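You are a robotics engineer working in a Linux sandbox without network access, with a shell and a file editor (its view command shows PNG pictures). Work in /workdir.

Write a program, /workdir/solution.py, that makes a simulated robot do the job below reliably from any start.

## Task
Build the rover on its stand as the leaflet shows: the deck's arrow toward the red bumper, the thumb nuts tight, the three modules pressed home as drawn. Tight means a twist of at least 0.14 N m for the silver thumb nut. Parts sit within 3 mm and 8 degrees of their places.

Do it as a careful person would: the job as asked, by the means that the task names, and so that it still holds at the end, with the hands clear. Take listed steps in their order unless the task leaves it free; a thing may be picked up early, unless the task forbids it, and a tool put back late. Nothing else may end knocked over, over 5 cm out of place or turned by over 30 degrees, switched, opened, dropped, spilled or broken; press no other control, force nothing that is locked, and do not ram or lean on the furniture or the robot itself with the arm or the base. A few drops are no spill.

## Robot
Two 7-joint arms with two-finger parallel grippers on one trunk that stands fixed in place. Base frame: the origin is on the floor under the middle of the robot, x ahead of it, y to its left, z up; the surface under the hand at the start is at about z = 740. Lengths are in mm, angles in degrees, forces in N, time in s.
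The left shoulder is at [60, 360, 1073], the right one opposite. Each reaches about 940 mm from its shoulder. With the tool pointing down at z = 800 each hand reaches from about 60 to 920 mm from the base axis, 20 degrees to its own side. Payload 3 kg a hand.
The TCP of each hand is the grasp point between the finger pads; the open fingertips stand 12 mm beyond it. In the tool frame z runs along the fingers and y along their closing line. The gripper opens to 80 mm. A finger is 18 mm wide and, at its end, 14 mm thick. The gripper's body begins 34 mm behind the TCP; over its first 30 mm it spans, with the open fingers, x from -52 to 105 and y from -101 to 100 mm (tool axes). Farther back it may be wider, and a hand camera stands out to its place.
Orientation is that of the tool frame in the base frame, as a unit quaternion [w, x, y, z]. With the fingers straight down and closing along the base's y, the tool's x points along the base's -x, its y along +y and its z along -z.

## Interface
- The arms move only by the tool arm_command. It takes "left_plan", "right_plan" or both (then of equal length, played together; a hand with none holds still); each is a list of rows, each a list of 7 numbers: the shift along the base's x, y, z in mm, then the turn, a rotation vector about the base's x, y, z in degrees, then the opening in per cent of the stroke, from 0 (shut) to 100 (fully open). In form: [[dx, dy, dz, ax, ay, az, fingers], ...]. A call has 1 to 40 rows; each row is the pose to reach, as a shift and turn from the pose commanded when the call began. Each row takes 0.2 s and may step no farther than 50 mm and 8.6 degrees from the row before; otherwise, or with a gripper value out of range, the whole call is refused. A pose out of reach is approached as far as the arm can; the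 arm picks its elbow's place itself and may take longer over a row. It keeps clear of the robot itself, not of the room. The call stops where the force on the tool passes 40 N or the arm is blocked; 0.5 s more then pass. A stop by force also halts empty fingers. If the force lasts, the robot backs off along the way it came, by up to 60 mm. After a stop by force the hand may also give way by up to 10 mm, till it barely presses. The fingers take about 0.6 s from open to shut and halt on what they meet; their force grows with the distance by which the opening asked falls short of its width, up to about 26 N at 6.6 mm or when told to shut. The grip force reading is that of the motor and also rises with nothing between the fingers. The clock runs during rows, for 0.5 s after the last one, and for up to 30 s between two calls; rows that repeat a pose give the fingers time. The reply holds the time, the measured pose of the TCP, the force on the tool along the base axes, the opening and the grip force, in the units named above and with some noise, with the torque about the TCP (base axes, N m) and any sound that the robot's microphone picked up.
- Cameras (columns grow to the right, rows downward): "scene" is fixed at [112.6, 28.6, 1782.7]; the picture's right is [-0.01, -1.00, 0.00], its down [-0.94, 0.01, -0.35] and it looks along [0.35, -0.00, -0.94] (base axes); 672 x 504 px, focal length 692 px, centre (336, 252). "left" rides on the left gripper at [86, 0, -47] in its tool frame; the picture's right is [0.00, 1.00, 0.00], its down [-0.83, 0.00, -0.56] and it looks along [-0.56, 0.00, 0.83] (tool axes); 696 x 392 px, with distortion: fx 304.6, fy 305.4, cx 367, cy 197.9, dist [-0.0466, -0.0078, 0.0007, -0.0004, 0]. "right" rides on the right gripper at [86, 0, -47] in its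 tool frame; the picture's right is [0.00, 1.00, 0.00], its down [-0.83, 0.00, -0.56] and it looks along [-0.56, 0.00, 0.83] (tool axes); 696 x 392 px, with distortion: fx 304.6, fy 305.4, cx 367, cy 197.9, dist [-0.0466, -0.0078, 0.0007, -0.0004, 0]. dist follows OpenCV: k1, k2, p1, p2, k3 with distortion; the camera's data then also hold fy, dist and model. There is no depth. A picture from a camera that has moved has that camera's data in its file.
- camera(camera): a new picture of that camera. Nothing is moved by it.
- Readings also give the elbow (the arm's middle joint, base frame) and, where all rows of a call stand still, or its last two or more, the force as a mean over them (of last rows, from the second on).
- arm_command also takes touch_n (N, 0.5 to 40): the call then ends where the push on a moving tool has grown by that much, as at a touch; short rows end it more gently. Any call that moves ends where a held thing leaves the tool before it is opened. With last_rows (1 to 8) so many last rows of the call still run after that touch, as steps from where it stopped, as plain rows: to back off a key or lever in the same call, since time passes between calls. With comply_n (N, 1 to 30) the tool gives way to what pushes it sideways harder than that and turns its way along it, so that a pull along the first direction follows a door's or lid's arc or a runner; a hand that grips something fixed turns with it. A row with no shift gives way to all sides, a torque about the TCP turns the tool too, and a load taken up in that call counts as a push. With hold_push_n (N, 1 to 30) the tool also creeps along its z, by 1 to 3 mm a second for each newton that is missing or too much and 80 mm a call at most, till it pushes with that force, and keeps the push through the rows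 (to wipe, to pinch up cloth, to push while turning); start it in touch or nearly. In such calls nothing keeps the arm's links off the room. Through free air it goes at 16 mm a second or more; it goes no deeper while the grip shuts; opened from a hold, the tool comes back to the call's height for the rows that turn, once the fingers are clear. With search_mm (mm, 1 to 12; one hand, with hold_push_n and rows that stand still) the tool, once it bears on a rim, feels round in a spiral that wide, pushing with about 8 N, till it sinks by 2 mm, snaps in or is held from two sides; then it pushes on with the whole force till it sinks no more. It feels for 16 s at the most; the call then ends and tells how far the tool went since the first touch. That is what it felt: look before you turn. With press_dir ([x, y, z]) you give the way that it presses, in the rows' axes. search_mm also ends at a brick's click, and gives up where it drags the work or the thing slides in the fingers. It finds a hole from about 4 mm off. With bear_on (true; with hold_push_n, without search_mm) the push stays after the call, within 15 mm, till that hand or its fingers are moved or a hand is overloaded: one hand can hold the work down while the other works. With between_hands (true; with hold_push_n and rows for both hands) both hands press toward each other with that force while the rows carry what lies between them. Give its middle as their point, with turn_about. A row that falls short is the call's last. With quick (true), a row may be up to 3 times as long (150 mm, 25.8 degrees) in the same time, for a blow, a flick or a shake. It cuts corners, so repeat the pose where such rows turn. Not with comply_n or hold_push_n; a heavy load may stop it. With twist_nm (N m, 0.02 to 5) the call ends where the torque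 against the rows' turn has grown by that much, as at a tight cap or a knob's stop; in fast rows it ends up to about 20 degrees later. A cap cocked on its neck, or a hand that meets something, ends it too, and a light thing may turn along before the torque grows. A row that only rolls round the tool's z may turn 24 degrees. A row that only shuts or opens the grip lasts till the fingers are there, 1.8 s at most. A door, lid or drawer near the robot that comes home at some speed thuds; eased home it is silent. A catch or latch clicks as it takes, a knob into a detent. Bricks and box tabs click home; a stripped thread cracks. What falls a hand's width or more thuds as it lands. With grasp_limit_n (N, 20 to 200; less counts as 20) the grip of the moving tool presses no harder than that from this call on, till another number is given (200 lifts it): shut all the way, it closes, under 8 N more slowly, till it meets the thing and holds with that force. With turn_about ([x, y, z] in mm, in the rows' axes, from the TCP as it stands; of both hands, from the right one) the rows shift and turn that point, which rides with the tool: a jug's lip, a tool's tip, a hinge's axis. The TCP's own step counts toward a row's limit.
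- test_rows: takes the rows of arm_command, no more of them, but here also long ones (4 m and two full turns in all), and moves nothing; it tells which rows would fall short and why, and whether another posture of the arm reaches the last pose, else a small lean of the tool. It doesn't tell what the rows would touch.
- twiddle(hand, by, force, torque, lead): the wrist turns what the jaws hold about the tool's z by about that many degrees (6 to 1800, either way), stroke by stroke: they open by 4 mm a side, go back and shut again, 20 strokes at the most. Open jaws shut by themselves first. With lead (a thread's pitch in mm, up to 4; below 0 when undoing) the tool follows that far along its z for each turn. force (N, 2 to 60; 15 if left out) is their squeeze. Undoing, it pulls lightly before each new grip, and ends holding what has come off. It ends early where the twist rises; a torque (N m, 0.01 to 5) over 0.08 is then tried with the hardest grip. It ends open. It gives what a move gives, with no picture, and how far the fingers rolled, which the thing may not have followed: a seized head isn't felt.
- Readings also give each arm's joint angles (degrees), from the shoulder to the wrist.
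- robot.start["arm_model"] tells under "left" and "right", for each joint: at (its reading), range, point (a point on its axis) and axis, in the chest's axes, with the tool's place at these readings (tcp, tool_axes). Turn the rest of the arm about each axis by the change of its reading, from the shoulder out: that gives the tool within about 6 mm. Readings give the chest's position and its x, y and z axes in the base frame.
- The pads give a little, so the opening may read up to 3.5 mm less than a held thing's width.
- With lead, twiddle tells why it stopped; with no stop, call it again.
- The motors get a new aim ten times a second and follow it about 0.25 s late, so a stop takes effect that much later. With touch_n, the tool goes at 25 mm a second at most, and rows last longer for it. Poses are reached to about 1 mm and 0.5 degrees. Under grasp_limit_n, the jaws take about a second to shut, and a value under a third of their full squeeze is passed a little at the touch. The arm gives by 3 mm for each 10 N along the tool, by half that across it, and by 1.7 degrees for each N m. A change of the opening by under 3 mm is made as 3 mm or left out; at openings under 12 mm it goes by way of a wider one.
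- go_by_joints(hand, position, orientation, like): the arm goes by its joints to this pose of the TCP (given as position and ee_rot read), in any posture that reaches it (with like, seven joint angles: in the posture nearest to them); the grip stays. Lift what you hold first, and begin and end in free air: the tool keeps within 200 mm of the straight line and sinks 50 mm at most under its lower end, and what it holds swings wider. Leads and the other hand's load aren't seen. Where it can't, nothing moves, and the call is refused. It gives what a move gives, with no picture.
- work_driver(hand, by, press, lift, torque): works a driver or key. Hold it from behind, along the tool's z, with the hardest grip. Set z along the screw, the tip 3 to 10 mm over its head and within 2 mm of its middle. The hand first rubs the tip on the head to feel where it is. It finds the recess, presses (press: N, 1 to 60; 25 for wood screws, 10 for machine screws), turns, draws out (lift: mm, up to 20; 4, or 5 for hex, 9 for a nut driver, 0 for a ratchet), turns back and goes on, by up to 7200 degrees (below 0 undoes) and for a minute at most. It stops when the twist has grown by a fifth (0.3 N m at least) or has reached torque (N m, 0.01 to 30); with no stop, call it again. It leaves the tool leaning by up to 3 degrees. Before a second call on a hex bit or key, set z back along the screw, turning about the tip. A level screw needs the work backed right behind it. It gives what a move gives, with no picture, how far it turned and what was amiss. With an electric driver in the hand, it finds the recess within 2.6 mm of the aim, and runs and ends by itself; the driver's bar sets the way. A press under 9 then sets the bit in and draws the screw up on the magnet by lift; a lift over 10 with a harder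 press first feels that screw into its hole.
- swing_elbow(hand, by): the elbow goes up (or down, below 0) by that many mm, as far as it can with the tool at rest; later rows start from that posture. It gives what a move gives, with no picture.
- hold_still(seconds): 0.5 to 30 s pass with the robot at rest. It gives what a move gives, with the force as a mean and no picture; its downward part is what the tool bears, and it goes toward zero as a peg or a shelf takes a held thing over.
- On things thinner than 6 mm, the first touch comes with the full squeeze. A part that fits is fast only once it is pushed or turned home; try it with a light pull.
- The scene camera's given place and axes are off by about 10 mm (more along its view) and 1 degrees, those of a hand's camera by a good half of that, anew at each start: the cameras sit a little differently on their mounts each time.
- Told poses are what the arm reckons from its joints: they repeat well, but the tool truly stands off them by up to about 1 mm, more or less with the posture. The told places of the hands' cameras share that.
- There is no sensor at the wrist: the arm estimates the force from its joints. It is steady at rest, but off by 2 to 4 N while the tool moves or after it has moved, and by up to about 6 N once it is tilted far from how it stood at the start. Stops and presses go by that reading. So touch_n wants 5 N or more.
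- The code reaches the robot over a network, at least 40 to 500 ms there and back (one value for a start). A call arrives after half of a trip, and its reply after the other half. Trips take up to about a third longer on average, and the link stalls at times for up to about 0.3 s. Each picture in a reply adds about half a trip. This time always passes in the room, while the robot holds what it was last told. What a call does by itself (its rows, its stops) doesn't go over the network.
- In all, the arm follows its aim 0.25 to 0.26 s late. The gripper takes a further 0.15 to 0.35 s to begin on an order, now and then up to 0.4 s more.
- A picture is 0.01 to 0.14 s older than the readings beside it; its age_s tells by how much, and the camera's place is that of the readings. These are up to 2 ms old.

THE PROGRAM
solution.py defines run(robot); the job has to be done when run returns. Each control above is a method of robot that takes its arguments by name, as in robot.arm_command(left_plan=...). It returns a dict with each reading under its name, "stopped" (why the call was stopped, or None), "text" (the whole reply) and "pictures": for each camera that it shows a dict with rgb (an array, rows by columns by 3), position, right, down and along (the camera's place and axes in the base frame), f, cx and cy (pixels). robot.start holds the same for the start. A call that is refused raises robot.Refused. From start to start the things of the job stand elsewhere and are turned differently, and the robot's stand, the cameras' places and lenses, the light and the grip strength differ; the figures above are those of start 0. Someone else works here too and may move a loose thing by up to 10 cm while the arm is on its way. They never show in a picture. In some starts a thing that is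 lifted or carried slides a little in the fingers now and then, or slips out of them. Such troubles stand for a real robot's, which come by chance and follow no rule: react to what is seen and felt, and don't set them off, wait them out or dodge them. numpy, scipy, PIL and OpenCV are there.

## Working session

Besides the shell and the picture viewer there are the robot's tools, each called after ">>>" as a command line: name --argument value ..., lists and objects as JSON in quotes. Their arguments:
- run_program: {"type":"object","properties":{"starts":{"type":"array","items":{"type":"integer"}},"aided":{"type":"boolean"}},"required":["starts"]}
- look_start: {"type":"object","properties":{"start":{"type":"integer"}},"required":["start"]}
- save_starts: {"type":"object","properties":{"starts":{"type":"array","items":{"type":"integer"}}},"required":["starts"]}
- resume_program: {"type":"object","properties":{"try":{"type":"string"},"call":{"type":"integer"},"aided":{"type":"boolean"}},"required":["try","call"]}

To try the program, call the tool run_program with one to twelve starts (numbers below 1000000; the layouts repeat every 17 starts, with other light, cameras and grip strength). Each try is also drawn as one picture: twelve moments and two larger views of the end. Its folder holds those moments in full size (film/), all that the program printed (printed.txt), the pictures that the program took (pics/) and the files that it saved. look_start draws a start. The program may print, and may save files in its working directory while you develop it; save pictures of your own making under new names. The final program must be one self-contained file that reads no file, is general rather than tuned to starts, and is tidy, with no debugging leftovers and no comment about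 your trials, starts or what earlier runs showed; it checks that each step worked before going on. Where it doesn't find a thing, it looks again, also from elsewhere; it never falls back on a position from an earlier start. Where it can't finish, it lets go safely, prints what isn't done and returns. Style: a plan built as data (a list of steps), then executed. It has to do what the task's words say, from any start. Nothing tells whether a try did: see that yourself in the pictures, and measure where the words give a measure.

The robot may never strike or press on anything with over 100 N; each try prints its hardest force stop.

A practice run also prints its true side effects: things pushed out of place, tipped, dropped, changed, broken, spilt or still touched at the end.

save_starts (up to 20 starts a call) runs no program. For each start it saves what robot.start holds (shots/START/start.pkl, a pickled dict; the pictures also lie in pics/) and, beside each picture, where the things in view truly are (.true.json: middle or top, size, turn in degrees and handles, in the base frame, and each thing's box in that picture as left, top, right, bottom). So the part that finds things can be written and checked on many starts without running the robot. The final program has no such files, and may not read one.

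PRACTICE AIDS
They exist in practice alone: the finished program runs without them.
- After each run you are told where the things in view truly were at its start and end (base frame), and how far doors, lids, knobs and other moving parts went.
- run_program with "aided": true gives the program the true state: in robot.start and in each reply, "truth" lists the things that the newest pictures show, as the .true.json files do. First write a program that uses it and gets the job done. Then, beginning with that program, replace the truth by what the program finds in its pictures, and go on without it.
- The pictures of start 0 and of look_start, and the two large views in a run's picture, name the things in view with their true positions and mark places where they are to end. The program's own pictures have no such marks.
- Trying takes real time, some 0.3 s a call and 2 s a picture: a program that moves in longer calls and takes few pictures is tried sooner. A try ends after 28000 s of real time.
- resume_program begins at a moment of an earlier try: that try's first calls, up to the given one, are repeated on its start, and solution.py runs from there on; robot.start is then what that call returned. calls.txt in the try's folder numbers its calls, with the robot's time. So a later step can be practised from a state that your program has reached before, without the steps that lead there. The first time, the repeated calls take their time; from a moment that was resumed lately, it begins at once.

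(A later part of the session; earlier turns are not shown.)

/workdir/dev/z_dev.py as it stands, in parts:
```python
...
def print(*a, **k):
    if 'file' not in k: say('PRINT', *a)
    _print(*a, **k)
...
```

```bash
cd /workdir/dev; cat pushes.py; cat src/d_fit.py; sed -n 70,130p src/h_scene.py; sed -n '/^def way_out/,/^def /p' src/g_plan.py
```

```text
import sys,glob,re
for d in sorted(sum([glob.glob(f'/workdir/runs/{a}_*') for a in sys.argv[1:]],[])):
    out=[];cur=None
    for l in open(d+'/log.txt'):
        w=l.split()
        if w[1:2]==['TAKE']:
            cur=None
            if re.search(r'-> \(-?(80|78|0)\.0,-?0\.0,(80.4|81.0|120.0)',l): cur=[w[2][:3]+' '+w[w.index('->')-1],[],[]]; out.append(cur)
        if w[1:2]==['STEP'] and w[3]=='check': cur=None
        if cur and w[1:2]==['seat'] and not cur[2]: cur[1]=w[2]
        if cur and w[1:2]==['push']: cur[2].append('S' if w[3]=='True' else w[5])
    print(d.split('/')[-1][1:].replace('_start','/'),' | '.join(f"{a} x{b} {','.join(c)}" for a,b,c in out))


# ---------------------------------------------------------------- fitting shapes to pictures

Match = namedtuple("Match", "view points pixels normals weights")


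def match_edges(shape, where, view, others, reach):
    """Pairs a shape's edges with the picture's, up to reach pixels to either side."""
    shown = view.shows(view.project(outward(where, shape.edges[0])))
    index, across, sides = outline(shape, where, view.eye, others, shown)
    if len(index) < 6:
        return None
    points = outward(where, shape.edges[0][index])
    uv = view.project(points)
    along = unit(view.project(points + 0.1 * np.cross(unit(points - view.eye), across)) - uv)
    normals = along[:, ::-1] * (-1, 1)
    normals *= np.sign(np.sum(normals * (view.project(points + 0.1 * across) - uv), 1))[:, None]
    offsets, image = np.arange(-reach - 1.5, reach + 1.6, 0.5), view.balanced
    profile = sum(sample(image, (uv + shift * along)[:, None] + offsets[:, None] * normals[:, None], cv2.INTER_CUBIC)
                  for shift in (-1, 0, 1)) / 3
    rise = (profile[:, 3:] + profile[:, 2:-1] - profile[:, 1:-2] - profile[:, :-3]) / 2
    offsets = (offsets[3:] + offsets[:-3]) / 2
    expected = unit(COLOURS[sides[:, 1]] - COLOURS[sides[:, 0]])
    rise = np.where(sides.max(1, keepdims=True) > METAL, np.einsum("ndc,nc->nd", rise, expected), length(rise))
    inner = rise[:, 1:-1]
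    peaks = inner * (inner >= rise[:, 2:]) * (inner > rise[:, :-2]) * np.exp(-0.85 * (offsets[1:-1] / reach) ** 2)
    rows, best = np.arange(len(uv)), peaks.argmax(1) + 1
    before, top, after = (rise[rows, best + k] for k in (-1, 0, 1))
    shifts = offsets[best] + np.clip(0.25 * (before - after) / np.minimum(before - 2 * top + after, -1e-6), -0.5, 0.5)
    return Match(view, shape.edges[0][index], uv + shifts[:, None] * normals, normals,
                 ramp(top, 4, 24) * (peaks.max(1) > 0))


def edge_misses(matches, where):
    return np.concatenate([np.sum((m.view.project(outward(where, m.points)) - m.pixels) * m.normals, 1)
                           for m in matches])


def fit(shape, start, views, others=(), doubt=(20, 30), reaches=(4, 2.5, 1.5)):
    """Moves a shape till its edges lie on the pictures', trusting start within doubt (mm, degrees).

    Gives the pose and the share of the edges that were found.
    """
    six, share = np.zeros(6), 0.0
    trust = np.diag(2 / np.repeat(doubt, 6 // len(doubt)) ** 2)
    for reach in reaches:
        matches = [m for view in views if (m := match_edges(shape, stepped(start, six), view, others, reach))]
        if not matches:
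            return start, 0.0
        strengths = np.concatenate([m.weights for m in matches])
        misses = edge_misses(matches, stepped(start, six))
        rates = np.array([edge_misses(matches, stepped(start, six + 0.01 * e)) - misses for e in np.eye(6)]) / 0.01
        for scale in np.array([1, 0.6, 0.4, 0.3, 0.3]) * reach:
            weighted = rates * strengths / (1 + (misses / scale) ** 2) ** 2
            change = -np.linalg.solve(weighted @ rates.T + trust, weighted @ misses + trust @ six)
            six, misses = six + change, misses + change @ rates
        share = np.mean(np.sqrt(strengths) * (abs(misses) < 1))
    return stepped(start, six), share
        return [thing for thing in self.things if thing.seat is None and (
            np.all(abs(thing.spot - (0, 0, PLATE_TOP + 100)) < (125, 60, 100))
            or any(map(thing.lies_on, self.loose(seat.kind)))
            or seat.kind.shape.distance(inward(seat.pose, outward(thing.pose, thing.kind.skin))).min() < 3)]

    def lose(self, thing):
        self.things.remove(thing)
        self.once_lost.append(thing)
        self.leads.insert(0, (thing.spot, 130))

    def regain(self, views):
        """Takes back the missing parts that these pictures show, however faintly, where they were lost."""
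        for thing in self.once_lost:
            if thing.kind in self.missing() and thing not in self.things and self.distance(thing.spot) > 9:
                finding = confirm(thing.kind, thing.pose, views, self.bodies())
                if finding and plausible(finding):
                    thing.pose, thing.sure = finding.pose, merit(finding)
                    self.things.append(thing)

    def distance(self, spot):
        """How far a spot is from the nearest known part."""
        return min([thing.kind.shape.distance(inward(thing.pose, [spot]))[0] for thing in self.things], default=np.inf)

    def explain(self, spots, views, any_kind=False):
        """Looks for parts at spots; where a kind then has one too many, its least sure goes. Gives the spots left."""
        for spot in list(spots):
            if self.missing() and self.distance(spot) > 9:
                kinds = [kind for kind in KINDS.values() if kind in self.missing() or any_kind and self.loose(kind)]
                finding = identify(spot, kinds, views, self.bodies(), self.relief())
                if finding:
                    surplus = finding.kind not in self.missing()
                    self.things.append(Thing(finding.kind, finding.pose, merit(finding)))
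                    if surplus:
                        weakest = min(self.loose(finding.kind), key=lambda thing: thing.sure)
                        self.things.remove(weakest)
                        spots = [weakest.spot] + spots
        return [spot for spot in spots if self.distance(spot) > 9]

    def explain_tops(self, views):
        """Looks for the missing parts on top of the chassis and the deck."""
        for spot in perched_spots(views, self.bodies())[:8]:
            finding = self.missing() and identify(spot, self.missing(), views, self.bodies(), self.relief())
            if finding:
                thing = Thing(finding.kind, finding.pose, merit(finding))
                if length(thing.spot - spot) < thing.kind.shape.radius + 5 and thing.spot[2] > spot[2] - 20:
                    self.things.append(thing)

    def update(self, views, centre=0 * X, radius=1000):
        """Checks the loose parts round a place against new pictures, and looks there for those that are missing."""
        for thing in [thing for thing in self.things if thing.seat is None and length(thing.spot - centre) < radius]:
            finding = confirm(thing.kind, thing.pose, views, self.bodies(thing))
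            if finding and credible(finding):
                thing.pose, thing.sure = finding.pose, merit(finding)
            elif finding:
                self.things.remove(thing)
                self.leads.append((thing.spot, 40))
        spots = self.explain(odd_spots(views, self.bodies(), centre, radius)[:50], views)
        spots = self.explain(self.explain(spots[:5], views, any_kind=True), views)
        self.regain(views)
        self.leads = [(spot, 40) for spot in spots[:3]] + self.leads if self.missing() else []
def way_out(kind, where, tool, width, relief):
    """The least shift that brings a grasped part and the fingers out from under whatever hangs over them."""
    def overhung(points):
        top, floor, ceiling = (relief.wider[1].at(points, layer) for layer in range(3))
        return (floor < points[..., 2]) & (points[..., 2] < np.minimum(top, 6 - ceiling))

    rays = 3 * Z + np.array([[far * turn(a) @ X for far in (0, 3, 6, 10, 15, 21, 28, 36, 45)] for a in ROUND])
    shifts = rays.reshape(-1, 3)
    points, fingers = carried(moved(where, shifts), kind.skin), finger_points(moved(tool, shifts), width)
    covered = np.maximum(overhung(points).mean(1), 0.01) + 0.3 * overhung(fingers).any(1)
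    sunken = -clearance(relief, points)
    hand = np.concatenate([fingers, carried(moved(tool, shifts), PALM_SHELL)], 1)
    blocked = (sunken > max(sunken[0], 0) + 1) + 0.05 * np.sum(clearance(relief.wider[1], hand[:, :, None]) < 1.2, 1)
    costs = covered + 0.002 * length(shifts) + np.maximum.accumulate(blocked.reshape(rays.shape[:2]), 1).ravel()
    return shifts[costs.argmin()]


def drag_targets(kind, where, relief, arms):
```

```bash
cd /workdir/dev; python pushes.py 018 024 026 027 031 043 | grep -E "[0-9],S|[0-9] *(\||$)" | cut -c1-250; ./L 43/851 935 1010 | grep -v "  fit " | cut -c1-170 | sed -n 1,75p
```

```text
18/13 
18/35 con 10/7 x0.3 -3.4,S | mot 3/0 x-0.4 S | ran 46/52 x0.0 S
18/40 con 7/8 x1.3 S | mot 1/0 x-0.0 S | ran 45/45 x-1.7 6.5,6.5,7.8,6.1,8.0,6.3,8.0 | ran 45/45 x0.1 S
18/42 con 10/8 x1.1 2.5 | con 2/7 x0.5 S | mot 15/45 x-0.2 S | ran 45/45 x0.5 S
18/54 con 2/0 x0.8 S | mot 0/0 x0.1 S | ran 45/45 x-0.0 7.1,6.8,5.1,S
24/107 con 8/7 x0.6 S | mot 16/15 x0.2 S | ran 45/45 x[]  | ran 45/45 x0.0 -4.6 | ran 1/8 x0.0 -13.5
24/109 con 0/0 x0.1 S | mot 16/15 x0.0 S | ran 45/45 x[]  | ran 45/45 x-0.5 7.1,7.2,S
24/112 con 3/0 x0.6 S | mot 0/0 x-0.5 S | ran 2/0 x[]  | ran 2/0 x[]  | ran 3/0 x-0.4 7.3,1.6,S
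26/205 con 8/7 x0.5 -3.4,S | mot 2/0 x0.6 S | ran 45/45 x-0.0 S
26/214 con 2/0 x1.0 S | mot 1/0 x0.3 S | ran 3/0 x0.4 7.6,7.6,S
26/215 con 14/15 x0.7 S | mot 1/0 x-0.2 S | ran 37/52 x1.4 6.0,6.1,1.2,S
26/218 con 15/15 x0.7 S | mot 23/8 x-0.2 5.9,6.1,S | ran 38/52 x0.2 S
26/219 con 2/0 x0.6 S | mot 15/15 x-0.7 S | ran 45/45 x0.0 6.9,6.5,S
27/241 con 2/0 x0.7 9.9,9.9,10.1,10.0,9.9,10.0,9.8,9.8,9.8 | con 0/0 x-0.2 12.3,12.2,11.9,11.9,11.7,12.0,11.7,11.7,11.9 | con 0/0 x-0.2 11.6,7.6,7.5,7.6,7.5,7.4,6.9,7.4 | con 0/0 x-0.7 6.3,6.4,6.9,5.8,7.0,5.8,7.4,5.4
27/242 
27/244 
27/249 
27/251 
27/253 con 2/0 x[]  | con 7/8 x[]  | con 7/8 x[]  | con 8/7 x[]  | con 7/8 x-0.9 S | mot 16/15 x[]  | mot 2/0 x-2.3 -3.2 | mot 11/15 x-1.8 S | ran 45/45 x-1.3 6.4,7.6,S
27/254 
31/255 con 7/8 x0.6 S | mot 22/8 x[]  | mot 1/0 x-0.0 -0.4,S | ran 45/45 x0.3 S
31/256 con 9/7 x[]  | con 0/0 x0.2 1.8,6.2
31/257 
31/263 
31/265 con 1/0 x[]  | con 30/15 x[]  | con 15/30 x1.1 -2.7,S | mot 0/0 x-0.2 S | ran 4/0 x-0.1 6.9,7.0,S
31/268 con 4/0 x[] 0.3,S | mot 22/23 x0.7 S | ran 45/45 x0.2 S
31/269 con 16/15 x0.5 S | mot 22/8 x[]  | mot 0/0 x[]  | mot 7/8 x-0.5 0.1,S | ran 37/52 x0.2 5.8,5.9,5.7,5.7,-3.8 | ran 5/0 x-0.5 -0.5
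43/851 con 11/7 x-0.0 -3.6,S | mot 3/0 x-0.0 S
43/865 con 18/15 x1.0 -1.9,S | mot 15/15 x-0.9 S
#935   . arm r 1 [323.8,-24.0,768.0] F [-1.7,1.1,-0.7] op 34.5 0.0 q[55,22,2,150,33,0,-40]
#935   settle True 3 0.3 0.0 0.2 0.3 -0.1 -0.4
#936   . arm r 2 [324.1,-24.1,767.8] F [-2.0,1.2,-0.7] op 20.0 32.3 q[55,22,2,150,33,0,-40]
#937   . arm r 4 [323.7,-24.0,776.2] F [-1.5,-0.4,-0.3] op 20.0 31.9 q[57,20,0,151,32,1,-39]
#938   . arm r 2 [323.7,-24.2,791.0] F [-0.9,0.0,0.2] op 20.0 32.1 q[60,17,-3,152,30,3,-37]
#939   . arm r 5 [323.5,-23.6,874.6] F [-1.6,1.0,0.0] op 20.0 32.4 q[72,0,-20,156,5,16,-18]
#940   . go_ r 0 [440.8,2.5,874.5] F [-1.3,-1.5,0.5] op 20.0 32.1 q[43,13,0,135,-12,25,54]
#941   . arm r 3 [441.3,2.2,850.1] F [-1.1,0.1,-0.4] op 20.0 32.0 q[44,16,0,135,-13,22,55]
#943   look
#943  held -0.0 0.3 -0.9 0.0 -0.3 -0.1
#943  seat -0.0 -0.3 -0.0 -0.0 0.0 -0.0
#944   . arm r 3 [440.9,1.9,839.3] F [-0.9,-0.8,-0.7] op 20.0 32.4 q[44,18,0,135,-13,21,56]
#944   settle True 1 0.0 0.3 0.1 0.3 -0.2 -0.2
#945   . arm r 1 [440.8,1.6,838.4] F [-1.6,-1.0,-0.8] op 20.0 32.4 q[44,18,0,135,-13,21,56]
#946   . arm r 1 [440.5,2.0,837.4] F [0.7,0.4,1.7] op 20.0 32.4 q[44,18,-1,135,-14,20,56]
#947   . arm r 1 [440.6,1.8,837.1] F [1.6,0.4,2.8] op 20.0 32.5 q[44,18,-1,135,-14,20,56]
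#948   . arm r 1 [440.3,1.8,836.3] F [1.2,-0.3,5.1] op 20.0 32.3 q[44,18,-1,135,-14,20,56]
#949   . arm r 1 [440.3,1.7,836.2] F [0.7,1.6,6.0] op 20.0 31.7 q[44,18,-1,135,-14,20,56]
#950   . arm r 1 [440.2,1.7,835.9] F [-1.0,0.7,8.2] op 20.0 31.6 q[44,18,-1,135,-14,20,56]
#951   . arm r 1 [440.2,2.0,835.2] F [-1.9,0.5,9.2] op 19.7 31.8 q[44,18,-1,135,-14,20,56]
#952   . arm r 1 [440.1,2.0,834.3] F [-0.9,0.2,8.9] op 19.7 32.5 q[44,19,-1,135,-14,20,56]
#953   . arm r 1 [439.9,1.9,833.9] F [1.5,0.5,10.0] op 19.7 31.7 q[44,19,-1,135,-14,19,57]
#954   . arm r 1 [439.6,1.8,832.8] F [0.5,-0.2,12.0] op 19.7 31.9 q[44,19,-1,135,-14,19,57]
#955   . arm r 1 [439.5,0.8,831.2] F [-0.4,-0.5,13.3] op 19.7 31.8 q[44,19,-1,136,-14,19,57]
#956   . arm r 1 [439.4,1.2,830.8] F [-1.5,-3.7,15.1] op 19.7 31.3 q[45,19,-1,135,-14,19,57]
#957   . arm r 1 [439.5,1.5,830.4] F [0.5,-3.6,17.2] op 19.7 32.0 q[45,19,-1,135,-14,19,57]
#958   . arm r 1 [439.4,1.5,830.1] F [-0.1,-4.1,19.4] op 19.7 32.5 q[45,19,-1,135,-14,19,57]
#959   . arm r 1 [439.2,1.6,829.3] F [0.1,-7.3,21.3] op 19.7 32.4 q[45,19,-1,135,-14,19,57]
#960   . arm r 1 [439.1,1.6,828.9] F [-0.7,-8.9,24.7] op 19.7 32.2 q[45,19,-1,135,-14,19,57]
#961   . arm r 1 [439.0,0.7,827.5] F [-1.4,-8.9,25.4] op 19.7 31.8 q[45,19,-1,135,-14,19,57]
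#962   . arm r 1 [439.0,0.9,827.2] F [-1.3,-10.3,27.3] op 20.0 32.4 q[45,20,-1,135,-14,19,57]
#963   . arm r 1 [439.1,1.0,826.6] F [-0.8,-12.2,29.2] op 20.0 31.5 q[44,20,-1,135,-14,19,57]
#963  push snap False above -3.6 F [ -0.8 -12.2  29.2]
#964   . arm r 6 [439.2,1.7,827.5] F [0.7,4.3,2.5] op 19.7 31.9 q[44,19,-1,135,-14,19,56]
#965   . arm r 2 [439.2,2.2,828.0] F [-2.0,0.8,0.3] op 34.8 0.0 q[44,19,-1,135,-14,19,56]
#966   . arm r 6 [432.8,0.3,876.4] F [0.2,-0.5,-1.4] op 34.8 0.1 q[43,12,0,137,-12,25,54]
#968   look
#968  seat 0.0 -0.9 -0.1 0.0 -0.0 0.0
#968   confirm controller 0.78/0.64 -0.3 -0.3 0.1 -1.5 0.0 0.1
#968   confirm controller 0.78/0.66 -0.2 -0.9 0.1 5.7 0.4 0.1
#968   confirm controller 0.76/0.59 -0.3 0.6 -0.0 0.6 0.0 -0.1
#968 STEP 23 press the controller sim 1584 real 2220 cpu 115
#969   . go_ r 0 [399.9,-400.2,1199.9] F [-1.1,-0.9,0.6] op 34.8 0.0 q[-6,-39,0,136,0,83,-6]
#970   . go_ l 0 [458.1,158.8,872.3] F [1.2,0.5,0.5] op 27.0 0.1 q[20,4,5,149,56,26,-116]
#971   . arm l 2 [458.4,159.1,872.3] F [1.6,0.3,0.4] op 0.0 24.5 q[20,4,5,149,56,27,-116]
#972   . arm l 7 [458.4,159.5,837.1] F [1.2,0.0,0.7] op 0.0 23.8 q[19,10,6,147,63,23,-123]
#972   settle True 1 -0.2 0.1 -0.1 -0.1 0.1 0.0
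#973   . arm l 3 [458.3,159.3,833.2] F [0.1,0.5,0.5] op 0.0 24.2 q[19,11,6,146,64,23,-124]
#974   . go_ r 0 [457.1,2.3,875.6] F [-1.1,-0.2,0.0] op 34.8 0.0 q[40,15,1,129,-1,34,-46]
#975   . arm r 2 [457.1,1.9,875.6] F [-1.1,-0.2,-0.2] op 0.0 25.1 q[40,15,1,129,-1,34,-46]
#976   . arm r 7 [457.3,2.0,845.1] F [0.1,-0.1,0.9] op 0.0 25.5 q[40,19,1,129,-1,30,-46]
#976   settle True 1 0.1 -0.2 0.3 0.0 -0.2 -0.1
#977   . arm r 1 [457.5,2.1,843.8] F [-0.4,-0.1,0.5] op 0.0 25.0 q[40,20,1,129,-1,30,-46]
#978   . arm r 1 [457.3,2.3,842.4] F [-0.7,0.1,1.0] op 0.0 24.6 q[40,20,1,129,-1,30,-46]
#979   . arm r 1 [457.0,1.6,840.9] F [-1.5,-0.1,-0.7] op 0.0 25.6 q[40,20,1,129,-1,29,-46]
#980   . arm r 1 [456.9,1.7,840.0] F [-0.8,0.0,-0.5] op 0.0 25.2 q[40,20,1,129,-1,29,-46]
#981   . arm r 1 [456.8,1.5,838.8] F [-1.6,0.1,-0.3] op 0.0 25.3 q[40,20,1,129,-1,29,-46]
#982   . arm r 1 [456.3,1.2,838.2] F [-1.4,-0.3,0.9] op 0.0 24.7 q[40,20,1,130,-1,29,-46]
#983   . arm r 1 [456.4,1.2,837.9] F [-1.8,-0.8,3.6] op 0.0 24.5 q[40,20,1,130,-1,29,-46]
#984   . arm r 1 [456.4,1.2,837.7] F [-0.5,1.9,5.1] op 0.0 24.7 q[40,20,1,130,-1,29,-46]
#985   . arm r 1 [456.3,1.1,837.5] F [-1.2,1.3,7.4] op 0.0 25.0 q[40,20,1,130,-1,28,-46]
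#986   . arm r 1 [456.4,1.0,837.3] F [-1.8,0.3,9.6] op 0.0 24.8 q[40,20,1,130,-1,28,-46]
#987   . arm r 1 [456.7,1.0,836.3] F [-0.2,0.4,9.6] op 0.0 24.8 q[40,20,1,130,-1,28,-46]
#988   . arm r 1 [457.0,0.9,835.6] F [-0.8,-0.4,11.7] op 0.0 24.9 q[40,20,1,130,-2,28,-46]
#989   . arm r 1 [457.0,0.6,835.0] F [-0.7,-0.4,13.2] op 0.0 25.2 q[40,21,1,130,-1,28,-46]
#989   NOTE ['heard: snap']
#990   . arm r 1 [457.0,0.4,834.5] F [0.8,-0.1,14.0] op 0.0 24.6 q[40,21,1,130,-1,27,-46]
#990  push snap True above 2.7 F [ 0.8 -0.1 14. ]
#991   . arm r 4 [457.1,0.5,835.0] F [-1.8,1.6,2.1] op 0.0 25.6 q[40,21,1,130,-1,28,-46]
#992   . arm r 6 [457.0,-0.6,884.1] F [-1.2,-0.8,-1.0] op 0.0 25.2 q[39,14,2,130,-1,35,-46]
#994   . go_ r 0 [399.4,-400.0,1199.8] F [-0.7,1.6,-0.6] op 0.0 25.1 q[-6,-39,0,136,0,83,-6]
#995   . arm l 6 [457.7,180.6,878.2] F [1.1,-0.9,-2.4] op 0.0 23.9 q[18,2,3,150,54,28,-116]
#995 STEP 24 place the motor driver sim 1624 real 2302 cpu 115
#995 TAKE motor driver (224.9,-124.3,18.2 t3) left c0.3 w34 op48/48 3/0 -> (-78.0,0.0,81.0 t0)
#996   . arm l 2 [458.6,180.8,893.9] F [-0.4,0.5,-1.7] op 0.0 25.0 q[17,0,3,150,51,30,-113]
```

```bash
cd /workdir
cat > solution.py <<'E'
def run(robot):
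    print([line for line in robot.hold_still(seconds=0.5)["text"].splitlines() if "so far" in line or "stop" in line], [line for line in robot.start["text"].splitlines() if "so far" in line or "stop" in line])
E
```

```text
(no output)
```

>>> resume_program --try "045_start1028" --call 298

```text
start 1028: the program ran to its end; ended at 516 s after 1 calls; force stops 0; side effects: none; picture: runs/049_start1028/film.png
truly, at the start (base frame, mm): wheel drive middle [357.0, 211.0, 768.0], turned -12.0 degrees; wheel drive middle [367.0, 274.0, 768.0], turned -90.0 degrees; wheel drive middle [475.0, 160.0, 773.0], turned 115.0 degrees; wheel drive middle [587.0, 215.0, 768.0], turned 174.0 degrees; rover battery middle [334.0, 58.0, 757.0], turned -33.0 degrees; deck spacer middle [335.0, -268.0, 760.0], turned -162.0 degrees; deck spacer middle [585.0, -154.0, 760.0], turned -8.0 degrees; deck spacer middle [448.0, -319.0, 760.0], turned -92.0 degrees; deck spacer middle [443.0, -185.0, 760.0], turned 148.0 degrees; rover deck middle [528.0, -273.0, 781.0], turned -90.0 degrees; silver thumb nut middle [351.0, -150.0, 754.0], turned -3.0 degrees; silver thumb nut middle [375.0, -13.0, 754.0], turned 26.0 degrees; silver thumb nut middle [321.0, -321.0, 754.0], turned 53.0 degrees; silver thumb nut middle [322.0, -213.0, 754.0], turned -122.0 degrees; motor driver middle [377.0, -311.0, 757.0], turned -172.0 degrees; rover controller middle [602.0, -94.0, 752.0], turned 107.0 degrees
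truly, at the end (base frame, mm): wheel drive middle [474.0, 65.0, 793.0], turned -89.0 degrees; wheel drive middle [542.0, -102.0, 793.0], turned 90.0 degrees; wheel drive middle [475.0, -103.0, 793.0], turned -90.0 degrees; wheel drive middle [542.0, 66.0, 793.0], turned 91.0 degrees; rover battery middle [508.0, -19.0, 793.0], turned -90.0 degrees; deck spacer middle [335.0, -268.0, 760.0], turned -162.0 degrees; deck spacer middle [585.0, -154.0, 760.0], turned -8.0 degrees; deck spacer middle [448.0, -319.0, 760.0], turned -92.0 degrees; deck spacer middle [443.0, -185.0, 760.0], turned 148.0 degrees; rover deck middle [528.0, -273.0, 781.0], turned -90.0 degrees; silver thumb nut middle [351.0, -150.0, 754.0], turned -3.0 degrees; silver thumb nut middle [375.0, -13.0, 754.0], turned 26.0 degrees; silver thumb nut middle [321.0, -321.0, 754.0], turned 53.0 degrees; silver thumb nut middle [322.0, -213.0, 754.0], turned -122.0 degrees; motor driver middle [377.0, -311.0, 757.0], turned -172.0 degrees; rover controller middle [602.0, -94.0, 752.0], turned 108.0 degrees
[] []
```

>>> resume_program --try "045_start1028" --call 662

```text
start 1028: the program ran to its end; ended at 1059 s after 1 calls; force stops 1, the hardest at 88 N; side effects: none; picture: runs/050_start1028/film.png
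truly, at the start (base frame, mm): wheel drive middle [357.0, 211.0, 768.0], turned -12.0 degrees; wheel drive middle [367.0, 274.0, 768.0], turned -90.0 degrees; wheel drive middle [475.0, 160.0, 773.0], turned 115.0 degrees; wheel drive middle [587.0, 215.0, 768.0], turned 174.0 degrees; rover battery middle [334.0, 58.0, 757.0], turned -33.0 degrees; deck spacer middle [335.0, -268.0, 760.0], turned -162.0 degrees; deck spacer middle [585.0, -154.0, 760.0], turned -8.0 degrees; deck spacer middle [448.0, -319.0, 760.0], turned -92.0 degrees; deck spacer middle [443.0, -185.0, 760.0], turned 148.0 degrees; rover deck middle [528.0, -273.0, 781.0], turned -90.0 degrees; silver thumb nut middle [351.0, -150.0, 754.0], turned -3.0 degrees; silver thumb nut middle [375.0, -13.0, 754.0], turned 26.0 degrees; silver thumb nut middle [321.0, -321.0, 754.0], turned 53.0 degrees; silver thumb nut middle [322.0, -213.0, 754.0], turned -122.0 degrees; motor driver middle [377.0, -311.0, 757.0], turned -172.0 degrees; rover controller middle [602.0, -94.0, 752.0], turned 107.0 degrees
truly, at the end (base frame, mm): wheel drive middle [475.0, 67.0, 793.0], turned -91.0 degrees; wheel drive middle [541.0, -102.0, 793.0], turned 90.0 degrees; wheel drive middle [473.0, -101.0, 793.0], turned -91.0 degrees; wheel drive middle [543.0, 66.0, 793.0], turned 90.0 degrees; rover battery middle [508.0, -18.0, 793.0], turned -91.0 degrees; deck spacer middle [473.0, 23.0, 794.0], turned 105.0 degrees; deck spacer middle [545.0, 22.0, 794.0], turned 114.0 degrees; deck spacer middle [471.0, -57.0, 794.0], turned 9.0 degrees; deck spacer middle [543.0, -58.0, 794.0], turned -165.0 degrees; rover deck middle [508.0, -18.0, 827.0], turned -91.0 degrees; silver thumb nut middle [351.0, -150.0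, 754.0], turned -3.0 degrees; silver thumb nut middle [544.0, 22.0, 815.0], turned 28.0 degrees; silver thumb nut middle [321.0, -321.0, 754.0], turned 53.0 degrees; silver thumb nut middle [322.0, -213.0, 754.0], turned -122.0 degrees; motor driver middle [377.0, -311.0, 757.0], turned -172.0 degrees; rover controller middle [603.0, -94.0, 752.0], turned 108.0 degrees
['stops so far: 1, the hardest at 88 N'] []
```

```bash
cd /workdir; cat solution.py | head -5
```

```text
def run(robot):
    print([line for line in robot.hold_still(seconds=0.5)["text"].splitlines() if "so far" in line or "stop" in line], [line for line in robot.start["text"].splitlines() if "so far" in line or "stop" in line])
```

>>> resume_program --try "045_start1028" --call 491

```text
start 1028: the program ran to its end; ended at 789 s after 1 calls; force stops 0; side effects: none; picture: runs/051_start1028/film.png
truly, at the start (base frame, mm): wheel drive middle [357.0, 211.0, 768.0], turned -12.0 degrees; wheel drive middle [367.0, 274.0, 768.0], turned -90.0 degrees; wheel drive middle [475.0, 160.0, 773.0], turned 115.0 degrees; wheel drive middle [587.0, 215.0, 768.0], turned 174.0 degrees; rover battery middle [334.0, 58.0, 757.0], turned -33.0 degrees; deck spacer middle [335.0, -268.0, 760.0], turned -162.0 degrees; deck spacer middle [585.0, -154.0, 760.0], turned -8.0 degrees; deck spacer middle [448.0, -319.0, 760.0], turned -92.0 degrees; deck spacer middle [443.0, -185.0, 760.0], turned 148.0 degrees; rover deck middle [528.0, -273.0, 781.0], turned -90.0 degrees; silver thumb nut middle [351.0, -150.0, 754.0], turned -3.0 degrees; silver thumb nut middle [375.0, -13.0, 754.0], turned 26.0 degrees; silver thumb nut middle [321.0, -321.0, 754.0], turned 53.0 degrees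; silver thumb nut middle [322.0, -213.0, 754.0], turned -122.0 degrees; motor driver middle [377.0, -311.0, 757.0], turned -172.0 degrees; rover controller middle [602.0, -94.0, 752.0], turned 107.0 degrees
truly, at the end (base frame, mm): wheel drive middle [474.0, 66.0, 793.0], turned -90.0 degrees; wheel drive middle [542.0, -102.0, 793.0], turned 90.0 degrees; wheel drive middle [474.0, -102.0, 793.0], turned -90.0 degrees; wheel drive middle [542.0, 66.0, 793.0], turned 90.0 degrees; rover battery middle [508.0, -18.0, 793.0], turned -90.0 degrees; deck spacer middle [472.0, 22.0, 794.0], turned 106.0 degrees; deck spacer middle [544.0, 22.0, 794.0], turned 135.0 degrees; deck spacer middle [472.0, -58.0, 794.0], turned 3.0 degrees; deck spacer middle [544.0, -59.0, 794.0], turned -165.0 degrees; rover deck middle [528.0, -273.0, 781.0], turned -90.0 degrees; silver thumb nut middle [351.0, -150.0, 754.0], turned -3.0 degrees; silver thumb nut middle [375.0, -13.0, 754.0], turned 26.0 degrees; silver thumb nut middle [321.0, -321.0, 754.0], turned 53.0 degrees; silver thumb nut middle [322.0, -213.0, 754.0], turned -122.0 degrees; motor driver middle [377.0, -311.0, 757.0], turned -172.0 degrees; rover controller middle [603.0, -94.0, 752.0], turned 108.0 degrees
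[] []
```

>>> resume_program --try "045_start1028" --call 605

```text
start 1028: the program ran to its end; ended at 982 s after 1 calls; force stops 0; side effects: none; picture: runs/052_start1028/film.png
truly, at the start (base frame, mm): wheel drive middle [357.0, 211.0, 768.0], turned -12.0 degrees; wheel drive middle [367.0, 274.0, 768.0], turned -90.0 degrees; wheel drive middle [475.0, 160.0, 773.0], turned 115.0 degrees; wheel drive middle [587.0, 215.0, 768.0], turned 174.0 degrees; rover battery middle [334.0, 58.0, 757.0], turned -33.0 degrees; deck spacer middle [335.0, -268.0, 760.0], turned -162.0 degrees; deck spacer middle [585.0, -154.0, 760.0], turned -8.0 degrees; deck spacer middle [448.0, -319.0, 760.0], turned -92.0 degrees; deck spacer middle [443.0, -185.0, 760.0], turned 148.0 degrees; rover deck middle [528.0, -273.0, 781.0], turned -90.0 degrees; silver thumb nut middle [351.0, -150.0, 754.0], turned -3.0 degrees; silver thumb nut middle [375.0, -13.0, 754.0], turned 26.0 degrees; silver thumb nut middle [321.0, -321.0, 754.0], turned 53.0 degrees; silver thumb nut middle [322.0, -213.0, 754.0], turned -122.0 degrees; motor driver middle [377.0, -311.0, 757.0], turned -172.0 degrees; rover controller middle [602.0, -94.0, 752.0], turned 107.0 degrees
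truly, at the end (base frame, mm): wheel drive middle [475.0, 67.0, 793.0], turned -91.0 degrees; wheel drive middle [541.0, -102.0, 793.0], turned 89.0 degrees; wheel drive middle [473.0, -101.0, 793.0], turned -91.0 degrees; wheel drive middle [543.0, 66.0, 793.0], turned 90.0 degrees; rover battery middle [508.0, -18.0, 793.0], turned -91.0 degrees; deck spacer middle [473.0, 23.0, 794.0], turned 105.0 degrees; deck spacer middle [545.0, 22.0, 794.0], turned 134.0 degrees; deck spacer middle [472.0, -57.0, 794.0], turned 2.0 degrees; deck spacer middle [543.0, -58.0, 794.0], turned -165.0 degrees; rover deck middle [509.0, -18.0, 827.0], turned -91.0 degrees; silver thumb nut middle [351.0, -150.0, 754.0], turned -3.0 degrees; silver thumb nut middle [544.0, 22.0, 815.0], turned 28.0 degrees; silver thumb nut middle [321.0, -321.0, 754.0], turned 53.0 degrees; silver thumb nut middle [322.0, -213.0, 754.0], turned -122.0 degrees; motor driver middle [377.0, -311.0, 757.0], turned -172.0 degrees; rover controller middle [603.0, -94.0, 752.0], turned 108.0 degrees
[] []
```

```bash
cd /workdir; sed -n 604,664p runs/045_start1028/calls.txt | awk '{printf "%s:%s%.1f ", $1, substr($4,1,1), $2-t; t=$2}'
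```

```text
604:a978.7 605:a1.5 606:a3.4 607:a1.1 608:a1.6 609:a1.1 610:a1.6 611:a1.1 612:a1.7 613:a1.1 614:a1.4 615:a1.1 616:a1.3 617:a1.2 618:a1.3 619:a1.1 620:a1.6 621:a1.1 622:a1.5 623:a1.2 624:a1.3 625:a1.1 626:a1.5 627:a1.2 628:a1.5 629:a1.1 630:a1.3 631:a1.2 632:a1.5 633:a1.1 634:a1.8 635:a1.2 636:a1.3 637:a1.1 638:a1.6 639:a1.2 640:a1.5 641:a1.1 642:a2.0 643:a1.1 644:a1.5 645:a1.1 646:a1.4 647:a1.1 648:a1.6 649:a1.1 650:a1.6 651:a1.1 652:a1.6 653:a1.1 654:a1.5 655:a1.9 656:h1.3 657:c0.3 658:a1.5 659:g2.7 660:a1.8 661:h1.2 662:c0.2 663:a2.4 664:a0.9 
```

>>> resume_program --try "045_start1028" --call 634

```text
start 1028: the program ran to its end; ended at 1022 s after 1 calls; force stops 0; side effects: none; picture: runs/053_start1028/film.png
truly, at the start (base frame, mm): wheel drive middle [357.0, 211.0, 768.0], turned -12.0 degrees; wheel drive middle [367.0, 274.0, 768.0], turned -90.0 degrees; wheel drive middle [475.0, 160.0, 773.0], turned 115.0 degrees; wheel drive middle [587.0, 215.0, 768.0], turned 174.0 degrees; rover battery middle [334.0, 58.0, 757.0], turned -33.0 degrees; deck spacer middle [335.0, -268.0, 760.0], turned -162.0 degrees; deck spacer middle [585.0, -154.0, 760.0], turned -8.0 degrees; deck spacer middle [448.0, -319.0, 760.0], turned -92.0 degrees; deck spacer middle [443.0, -185.0, 760.0], turned 148.0 degrees; rover deck middle [528.0, -273.0, 781.0], turned -90.0 degrees; silver thumb nut middle [351.0, -150.0, 754.0], turned -3.0 degrees; silver thumb nut middle [375.0, -13.0, 754.0], turned 26.0 degrees; silver thumb nut middle [321.0, -321.0, 754.0], turned 53.0 degrees; silver thumb nut middle [322.0, -213.0, 754.0], turned -122.0 degrees; motor driver middle [377.0, -311.0, 757.0], turned -172.0 degrees;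 rover controller middle [602.0, -94.0, 752.0], turned 107.0 degrees
truly, at the end (base frame, mm): wheel drive middle [474.0, 67.0, 793.0], turned -90.0 degrees; wheel drive middle [541.0, -102.0, 793.0], turned 90.0 degrees; wheel drive middle [473.0, -101.0, 793.0], turned -91.0 degrees; wheel drive middle [542.0, 66.0, 793.0], turned 90.0 degrees; rover battery middle [508.0, -18.0, 793.0], turned -90.0 degrees; deck spacer middle [544.0, 22.0, 794.0], turned 134.0 degrees; deck spacer middle [543.0, -58.0, 794.0], turned -165.0 degrees; rover deck middle [508.0, -17.0, 827.0], turned -90.0 degrees; silver thumb nut middle [351.0, -150.0, 754.0], turned -3.0 degrees; silver thumb nut middle [544.0, 22.0, 815.0], turned 28.0 degrees; silver thumb nut middle [321.0, -321.0, 754.0], turned 53.0 degrees; silver thumb nut middle [322.0, -213.0, 754.0], turned -122.0 degrees; motor driver middle [377.0, -311.0, 757.0], turned -172.0 degrees; rover controller middle [603.0, -94.0, 752.0], turned 108.0 degrees; range sensor middle [497.0, -420.0, 751.0], turned -101.0 degrees; rover chassis middle [508.0, -22.0, 794.0], turned -90.0 degrees
[] []
```

```bash
cd /workdir; cat > solution.py <<'E'
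def run(robot):
    print([l for l in robot.start["text"].splitlines() if not l.startswith(("chest", "time")) and "elbow" not in l and "joint" not in l])
    print([line for line in robot.hold_still(seconds=0.5)["text"].splitlines() if "so far" in line or "stop" in line])
E
```

```text
(no output)
```

>>> resume_program --try "045_start1028" --call 642

```text
start 1028: the program ran to its end; ended at 1033 s after 1 calls; force stops 0; side effects: none; picture: runs/054_start1028/film.png
truly, at the start (base frame, mm): wheel drive middle [357.0, 211.0, 768.0], turned -12.0 degrees; wheel drive middle [367.0, 274.0, 768.0], turned -90.0 degrees; wheel drive middle [475.0, 160.0, 773.0], turned 115.0 degrees; wheel drive middle [587.0, 215.0, 768.0], turned 174.0 degrees; rover battery middle [334.0, 58.0, 757.0], turned -33.0 degrees; deck spacer middle [335.0, -268.0, 760.0], turned -162.0 degrees; deck spacer middle [585.0, -154.0, 760.0], turned -8.0 degrees; deck spacer middle [448.0, -319.0, 760.0], turned -92.0 degrees; deck spacer middle [443.0, -185.0, 760.0], turned 148.0 degrees; rover deck middle [528.0, -273.0, 781.0], turned -90.0 degrees; silver thumb nut middle [351.0, -150.0, 754.0], turned -3.0 degrees; silver thumb nut middle [375.0, -13.0, 754.0], turned 26.0 degrees; silver thumb nut middle [321.0, -321.0, 754.0], turned 53.0 degrees; silver thumb nut middle [322.0, -213.0, 754.0], turned -122.0 degrees; motor driver middle [377.0, -311.0, 757.0], turned -172.0 degrees; rover controller middle [602.0, -94.0, 752.0], turned 107.0 degrees
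truly, at the end (base frame, mm): wheel drive middle [474.0, 67.0, 793.0], turned -90.0 degrees; wheel drive middle [541.0, -102.0, 793.0], turned 90.0 degrees; wheel drive middle [473.0, -101.0, 793.0], turned -91.0 degrees; wheel drive middle [542.0, 66.0, 793.0], turned 90.0 degrees; rover battery middle [508.0, -18.0, 793.0], turned -91.0 degrees; deck spacer middle [544.0, 22.0, 794.0], turned 134.0 degrees; deck spacer middle [543.0, -58.0, 794.0], turned -165.0 degrees; rover deck middle [508.0, -17.0, 827.0], turned -90.0 degrees; silver thumb nut middle [351.0, -150.0, 754.0], turned -3.0 degrees; silver thumb nut middle [544.0, 22.0, 815.0], turned 28.0 degrees; silver thumb nut middle [321.0, -321.0, 754.0], turned 53.0 degrees; silver thumb nut middle [322.0, -213.0, 754.0], turned -122.0 degrees; motor driver middle [377.0, -311.0, 757.0], turned -172.0 degrees; rover controller middle [603.0, -94.0, 752.0], turned 108.0 degrees; range sensor middle [497.0, -420.0, 751.0], turned -101.0 degrees; rover chassis middle [508.0, -22.0, 794.0], turned -90.0 degrees
['left_position: [399.9, 399.9, 1199.9]', 'left_ee_rot: [0.001, 0.001, 1.0, -0.002]', 'left_wrist_force: [-0.1, -0.7, -0.8]', 'left_mean force: [-0.09, -0.72, -0.84]', 'left_wrist_torque: [0.23, 0.22, 0.04]', 'left_opening: 49.5', 'left_finger_force: 0.0', 'right_position: [542.9, 23.5, 829.5]', 'right_ee_rot: [0.0, 0.991, -0.137, 0.001]', 'right_wrist_force: [0.3, 0.2, 0.2]', 'right_mean force: [0.82, 0.34, 0.97]', 'right_wrist_torque: [0.01, 0.05, 0.11]', 'right_opening: 27.4', 'right_finger_force: 0.2']
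[]
```

>>> resume_program --try "045_start1028" --call 652

```text
start 1028: the program ran to its end; ended at 1046 s after 1 calls; force stops 0; side effects: rover nut is still touched; picture: runs/055_start1028/film.png
truly, at the start (base frame, mm): wheel drive middle [357.0, 211.0, 768.0], turned -12.0 degrees; wheel drive middle [367.0, 274.0, 768.0], turned -90.0 degrees; wheel drive middle [475.0, 160.0, 773.0], turned 115.0 degrees; wheel drive middle [587.0, 215.0, 768.0], turned 174.0 degrees; rover battery middle [334.0, 58.0, 757.0], turned -33.0 degrees; deck spacer middle [335.0, -268.0, 760.0], turned -162.0 degrees; deck spacer middle [585.0, -154.0, 760.0], turned -8.0 degrees; deck spacer middle [448.0, -319.0, 760.0], turned -92.0 degrees; deck spacer middle [443.0, -185.0, 760.0], turned 148.0 degrees; rover deck middle [528.0, -273.0, 781.0], turned -90.0 degrees; silver thumb nut middle [351.0, -150.0, 754.0], turned -3.0 degrees; silver thumb nut middle [375.0, -13.0, 754.0], turned 26.0 degrees; silver thumb nut middle [321.0, -321.0, 754.0], turned 53.0 degrees; silver thumb nut middle [322.0, -213.0, 754.0], turned -122.0 degrees; motor driver middle [377.0, -311.0, 757.0], turned -172.0 degrees; rover controller middle [602.0, -94.0, 752.0], turned 107.0 degrees
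truly, at the end (base frame, mm): wheel drive middle [474.0, 67.0, 793.0], turned -90.0 degrees; wheel drive middle [541.0, -102.0, 793.0], turned 90.0 degrees; wheel drive middle [473.0, -101.0, 793.0], turned -91.0 degrees; wheel drive middle [542.0, 66.0, 793.0], turned 90.0 degrees; rover battery middle [508.0, -18.0, 793.0], turned -91.0 degrees; deck spacer middle [544.0, 22.0, 794.0], turned 134.0 degrees; deck spacer middle [543.0, -58.0, 794.0], turned -165.0 degrees; rover deck middle [508.0, -17.0, 827.0], turned -90.0 degrees; silver thumb nut middle [351.0, -150.0, 754.0], turned -3.0 degrees; silver thumb nut middle [544.0, 22.0, 815.0], turned 27.0 degrees; silver thumb nut middle [321.0, -321.0, 754.0], turned 53.0 degrees; silver thumb nut middle [322.0, -213.0, 754.0], turned -122.0 degrees; motor driver middle [377.0, -311.0, 757.0], turned -172.0 degrees; rover controller middle [603.0, -94.0, 752.0], turned 108.0 degrees; range sensor middle [497.0, -420.0, 751.0], turned -101.0 degrees; rover chassis middle [508.0, -22.0, 794.0], turned -90.0 degrees
['left_position: [399.9, 399.9, 1199.9]', 'left_ee_rot: [0.001, 0.001, 1.0, -0.002]', 'left_wrist_force: [-0.3, -0.8, -0.2]', 'left_mean force: [-0.35, -0.89, -0.29]', 'left_wrist_torque: [0.25, 0.19, 0.03]', 'left_opening: 49.5', 'left_finger_force: 0.0', 'right_position: [543.6, 23.3, 830.5]', 'right_ee_rot: [0.0, 0.968, -0.249, 0.001]', 'right_wrist_force: [-1.8, 0.0, -0.2]', 'right_mean force: [-1.67, 0.21, -0.12]', 'right_wrist_torque: [-0.15, -0.13, 0.04]', 'right_opening: 20.8', 'right_finger_force: 27.6']
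[]
```

>>> resume_program --try "045_start1028" --call 654

```text
start 1028: the program ran to its end; ended at 1049 s after 1 calls; force stops 0; side effects: none; picture: runs/056_start1028/film.png
truly, at the start (base frame, mm): wheel drive middle [357.0, 211.0, 768.0], turned -12.0 degrees; wheel drive middle [367.0, 274.0, 768.0], turned -90.0 degrees; wheel drive middle [475.0, 160.0, 773.0], turned 115.0 degrees; wheel drive middle [587.0, 215.0, 768.0], turned 174.0 degrees; rover battery middle [334.0, 58.0, 757.0], turned -33.0 degrees; deck spacer middle [335.0, -268.0, 760.0], turned -162.0 degrees; deck spacer middle [585.0, -154.0, 760.0], turned -8.0 degrees; deck spacer middle [448.0, -319.0, 760.0], turned -92.0 degrees; deck spacer middle [443.0, -185.0, 760.0], turned 148.0 degrees; rover deck middle [528.0, -273.0, 781.0], turned -90.0 degrees; silver thumb nut middle [351.0, -150.0, 754.0], turned -3.0 degrees; silver thumb nut middle [375.0, -13.0, 754.0], turned 26.0 degrees; silver thumb nut middle [321.0, -321.0, 754.0], turned 53.0 degrees; silver thumb nut middle [322.0, -213.0, 754.0], turned -122.0 degrees; motor driver middle [377.0, -311.0, 757.0], turned -172.0 degrees; rover controller middle [602.0, -94.0, 752.0], turned 107.0 degrees
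truly, at the end (base frame, mm): wheel drive middle [474.0, 67.0, 793.0], turned -90.0 degrees; wheel drive middle [541.0, -102.0, 793.0], turned 90.0 degrees; wheel drive middle [473.0, -101.0, 793.0], turned -91.0 degrees; wheel drive middle [542.0, 66.0, 793.0], turned 90.0 degrees; rover battery middle [508.0, -18.0, 793.0], turned -91.0 degrees; deck spacer middle [544.0, 22.0, 794.0], turned 134.0 degrees; deck spacer middle [543.0, -58.0, 794.0], turned -165.0 degrees; rover deck middle [508.0, -17.0, 827.0], turned -90.0 degrees; silver thumb nut middle [351.0, -150.0, 754.0], turned -3.0 degrees; silver thumb nut middle [544.0, 22.0, 815.0], turned 27.0 degrees; silver thumb nut middle [321.0, -321.0, 754.0], turned 53.0 degrees; silver thumb nut middle [322.0, -213.0, 754.0], turned -122.0 degrees; motor driver middle [377.0, -311.0, 757.0], turned -172.0 degrees; rover controller middle [603.0, -94.0, 752.0], turned 108.0 degrees; range sensor middle [497.0, -420.0, 751.0], turned -101.0 degrees; rover chassis middle [508.0, -22.0, 794.0], turned -90.0 degrees
['left_position: [399.9, 399.9, 1199.9]', 'left_ee_rot: [0.001, 0.001, 1.0, -0.002]', 'left_wrist_force: [-0.3, -0.9, -0.2]', 'left_mean force: [-0.33, -0.87, -0.28]', 'left_wrist_torque: [0.29, 0.19, 0.04]', 'left_opening: 49.5', 'left_finger_force: 0.0', 'right_position: [543.2, 23.6, 829.1]', 'right_ee_rot: [0.0, 0.949, -0.316, 0.002]', 'right_wrist_force: [-0.5, 1.7, 0.6]', 'right_mean force: [-0.11, 1.32, 1.62]', 'right_wrist_torque: [-0.33, -0.06, 0.02]', 'right_opening: 27.4', 'right_finger_force: 0.2']
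[]
```

>>> resume_program --try "045_start1028" --call 655

```text
start 1028: the program ran to its end; ended at 1051 s after 1 calls; force stops 0; side effects: none; picture: runs/057_start1028/film.png
truly, at the start (base frame, mm): wheel drive middle [357.0, 211.0, 768.0], turned -12.0 degrees; wheel drive middle [367.0, 274.0, 768.0], turned -90.0 degrees; wheel drive middle [475.0, 160.0, 773.0], turned 115.0 degrees; wheel drive middle [587.0, 215.0, 768.0], turned 174.0 degrees; rover battery middle [334.0, 58.0, 757.0], turned -33.0 degrees; deck spacer middle [335.0, -268.0, 760.0], turned -162.0 degrees; deck spacer middle [585.0, -154.0, 760.0], turned -8.0 degrees; deck spacer middle [448.0, -319.0, 760.0], turned -92.0 degrees; deck spacer middle [443.0, -185.0, 760.0], turned 148.0 degrees; rover deck middle [528.0, -273.0, 781.0], turned -90.0 degrees; silver thumb nut middle [351.0, -150.0, 754.0], turned -3.0 degrees; silver thumb nut middle [375.0, -13.0, 754.0], turned 26.0 degrees; silver thumb nut middle [321.0, -321.0, 754.0], turned 53.0 degrees; silver thumb nut middle [322.0, -213.0, 754.0], turned -122.0 degrees; motor driver middle [377.0, -311.0, 757.0], turned -172.0 degrees; rover controller middle [602.0, -94.0, 752.0], turned 107.0 degrees
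truly, at the end (base frame, mm): wheel drive middle [474.0, 67.0, 793.0], turned -90.0 degrees; wheel drive middle [541.0, -102.0, 793.0], turned 90.0 degrees; wheel drive middle [473.0, -101.0, 793.0], turned -91.0 degrees; wheel drive middle [542.0, 66.0, 793.0], turned 90.0 degrees; rover battery middle [508.0, -18.0, 793.0], turned -91.0 degrees; deck spacer middle [544.0, 22.0, 794.0], turned 134.0 degrees; deck spacer middle [543.0, -58.0, 794.0], turned -165.0 degrees; rover deck middle [508.0, -17.0, 827.0], turned -90.0 degrees; silver thumb nut middle [351.0, -150.0, 754.0], turned -3.0 degrees; silver thumb nut middle [544.0, 22.0, 815.0], turned 27.0 degrees; silver thumb nut middle [321.0, -321.0, 754.0], turned 53.0 degrees; silver thumb nut middle [322.0, -213.0, 754.0], turned -122.0 degrees; motor driver middle [377.0, -311.0, 757.0], turned -172.0 degrees; rover controller middle [603.0, -94.0, 752.0], turned 108.0 degrees; range sensor middle [497.0, -420.0, 751.0], turned -101.0 degrees; rover chassis middle [508.0, -22.0, 794.0], turned -90.0 degrees
['left_position: [400.0, 399.9, 1199.9]', 'left_ee_rot: [0.001, 0.001, 1.0, -0.002]', 'left_wrist_force: [-0.6, -0.5, -0.5]', 'left_wrist_torque: [0.16, 0.15, 0.12]', 'left_opening: 49.5', 'left_finger_force: 0.0', 'right_position: [543.1, 22.7, 878.3]', 'right_ee_rot: [0.0, 0.949, -0.317, 0.002]', 'right_wrist_force: [-0.2, -0.4, -0.7]', 'right_wrist_torque: [0.04, 0.04, 0.09]', 'right_opening: 27.4', 'right_finger_force: 0.1']
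[]
```

>>> resume_program --try "045_start1028" --call 659

```text
start 1028: the program ran to its end; ended at 1056 s after 1 calls; force stops 0; side effects: none; picture: runs/058_start1028/film.png
truly, at the start (base frame, mm): wheel drive middle [357.0, 211.0, 768.0], turned -12.0 degrees; wheel drive middle [367.0, 274.0, 768.0], turned -90.0 degrees; wheel drive middle [475.0, 160.0, 773.0], turned 115.0 degrees; wheel drive middle [587.0, 215.0, 768.0], turned 174.0 degrees; rover battery middle [334.0, 58.0, 757.0], turned -33.0 degrees; deck spacer middle [335.0, -268.0, 760.0], turned -162.0 degrees; deck spacer middle [585.0, -154.0, 760.0], turned -8.0 degrees; deck spacer middle [448.0, -319.0, 760.0], turned -92.0 degrees; deck spacer middle [443.0, -185.0, 760.0], turned 148.0 degrees; rover deck middle [528.0, -273.0, 781.0], turned -90.0 degrees; silver thumb nut middle [351.0, -150.0, 754.0], turned -3.0 degrees; silver thumb nut middle [375.0, -13.0, 754.0], turned 26.0 degrees; silver thumb nut middle [321.0, -321.0, 754.0], turned 53.0 degrees; silver thumb nut middle [322.0, -213.0, 754.0], turned -122.0 degrees; motor driver middle [377.0, -311.0, 757.0], turned -172.0 degrees; rover controller middle [602.0, -94.0, 752.0], turned 107.0 degrees
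truly, at the end (base frame, mm): wheel drive middle [474.0, 67.0, 793.0], turned -90.0 degrees; wheel drive middle [541.0, -102.0, 793.0], turned 90.0 degrees; wheel drive middle [473.0, -101.0, 793.0], turned -91.0 degrees; wheel drive middle [542.0, 66.0, 793.0], turned 90.0 degrees; deck spacer middle [544.0, 22.0, 794.0], turned 134.0 degrees; deck spacer middle [543.0, -58.0, 794.0], turned -165.0 degrees; rover deck middle [508.0, -17.0, 827.0], turned -90.0 degrees; silver thumb nut middle [351.0, -150.0, 754.0], turned -3.0 degrees; silver thumb nut middle [544.0, 22.0, 815.0], turned 27.0 degrees; silver thumb nut middle [321.0, -321.0, 754.0], turned 53.0 degrees; silver thumb nut middle [322.0, -213.0, 754.0], turned -122.0 degrees; motor driver middle [377.0, -311.0, 757.0], turned -172.0 degrees; rover controller middle [603.0, -94.0, 752.0], turned 108.0 degrees; range sensor middle [497.0, -420.0, 751.0], turned -101.0 degrees; rover chassis middle [508.0, -22.0, 794.0], turned -90.0 degrees; rover work board middle [453.0, -18.0, 758.0], turned -90.0 degrees
['left_position: [399.9, 399.9, 1199.9]', 'left_ee_rot: [0.001, 0.001, 1.0, -0.002]', 'left_wrist_force: [-1.1, -0.6, -1.2]', 'left_wrist_torque: [0.25, 0.13, -0.03]', 'left_opening: 49.5', 'left_finger_force: 0.0', 'right_position: [544.1, 22.9, 889.7]', 'right_ee_rot: [0.0, 0.913, 0.408, -0.001]', 'right_wrist_force: [-1.0, 0.0, 0.5]', 'right_wrist_torque: [0.01, -0.05, 0.0]', 'right_opening: 27.4', 'right_finger_force: 0.1']
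[]
```

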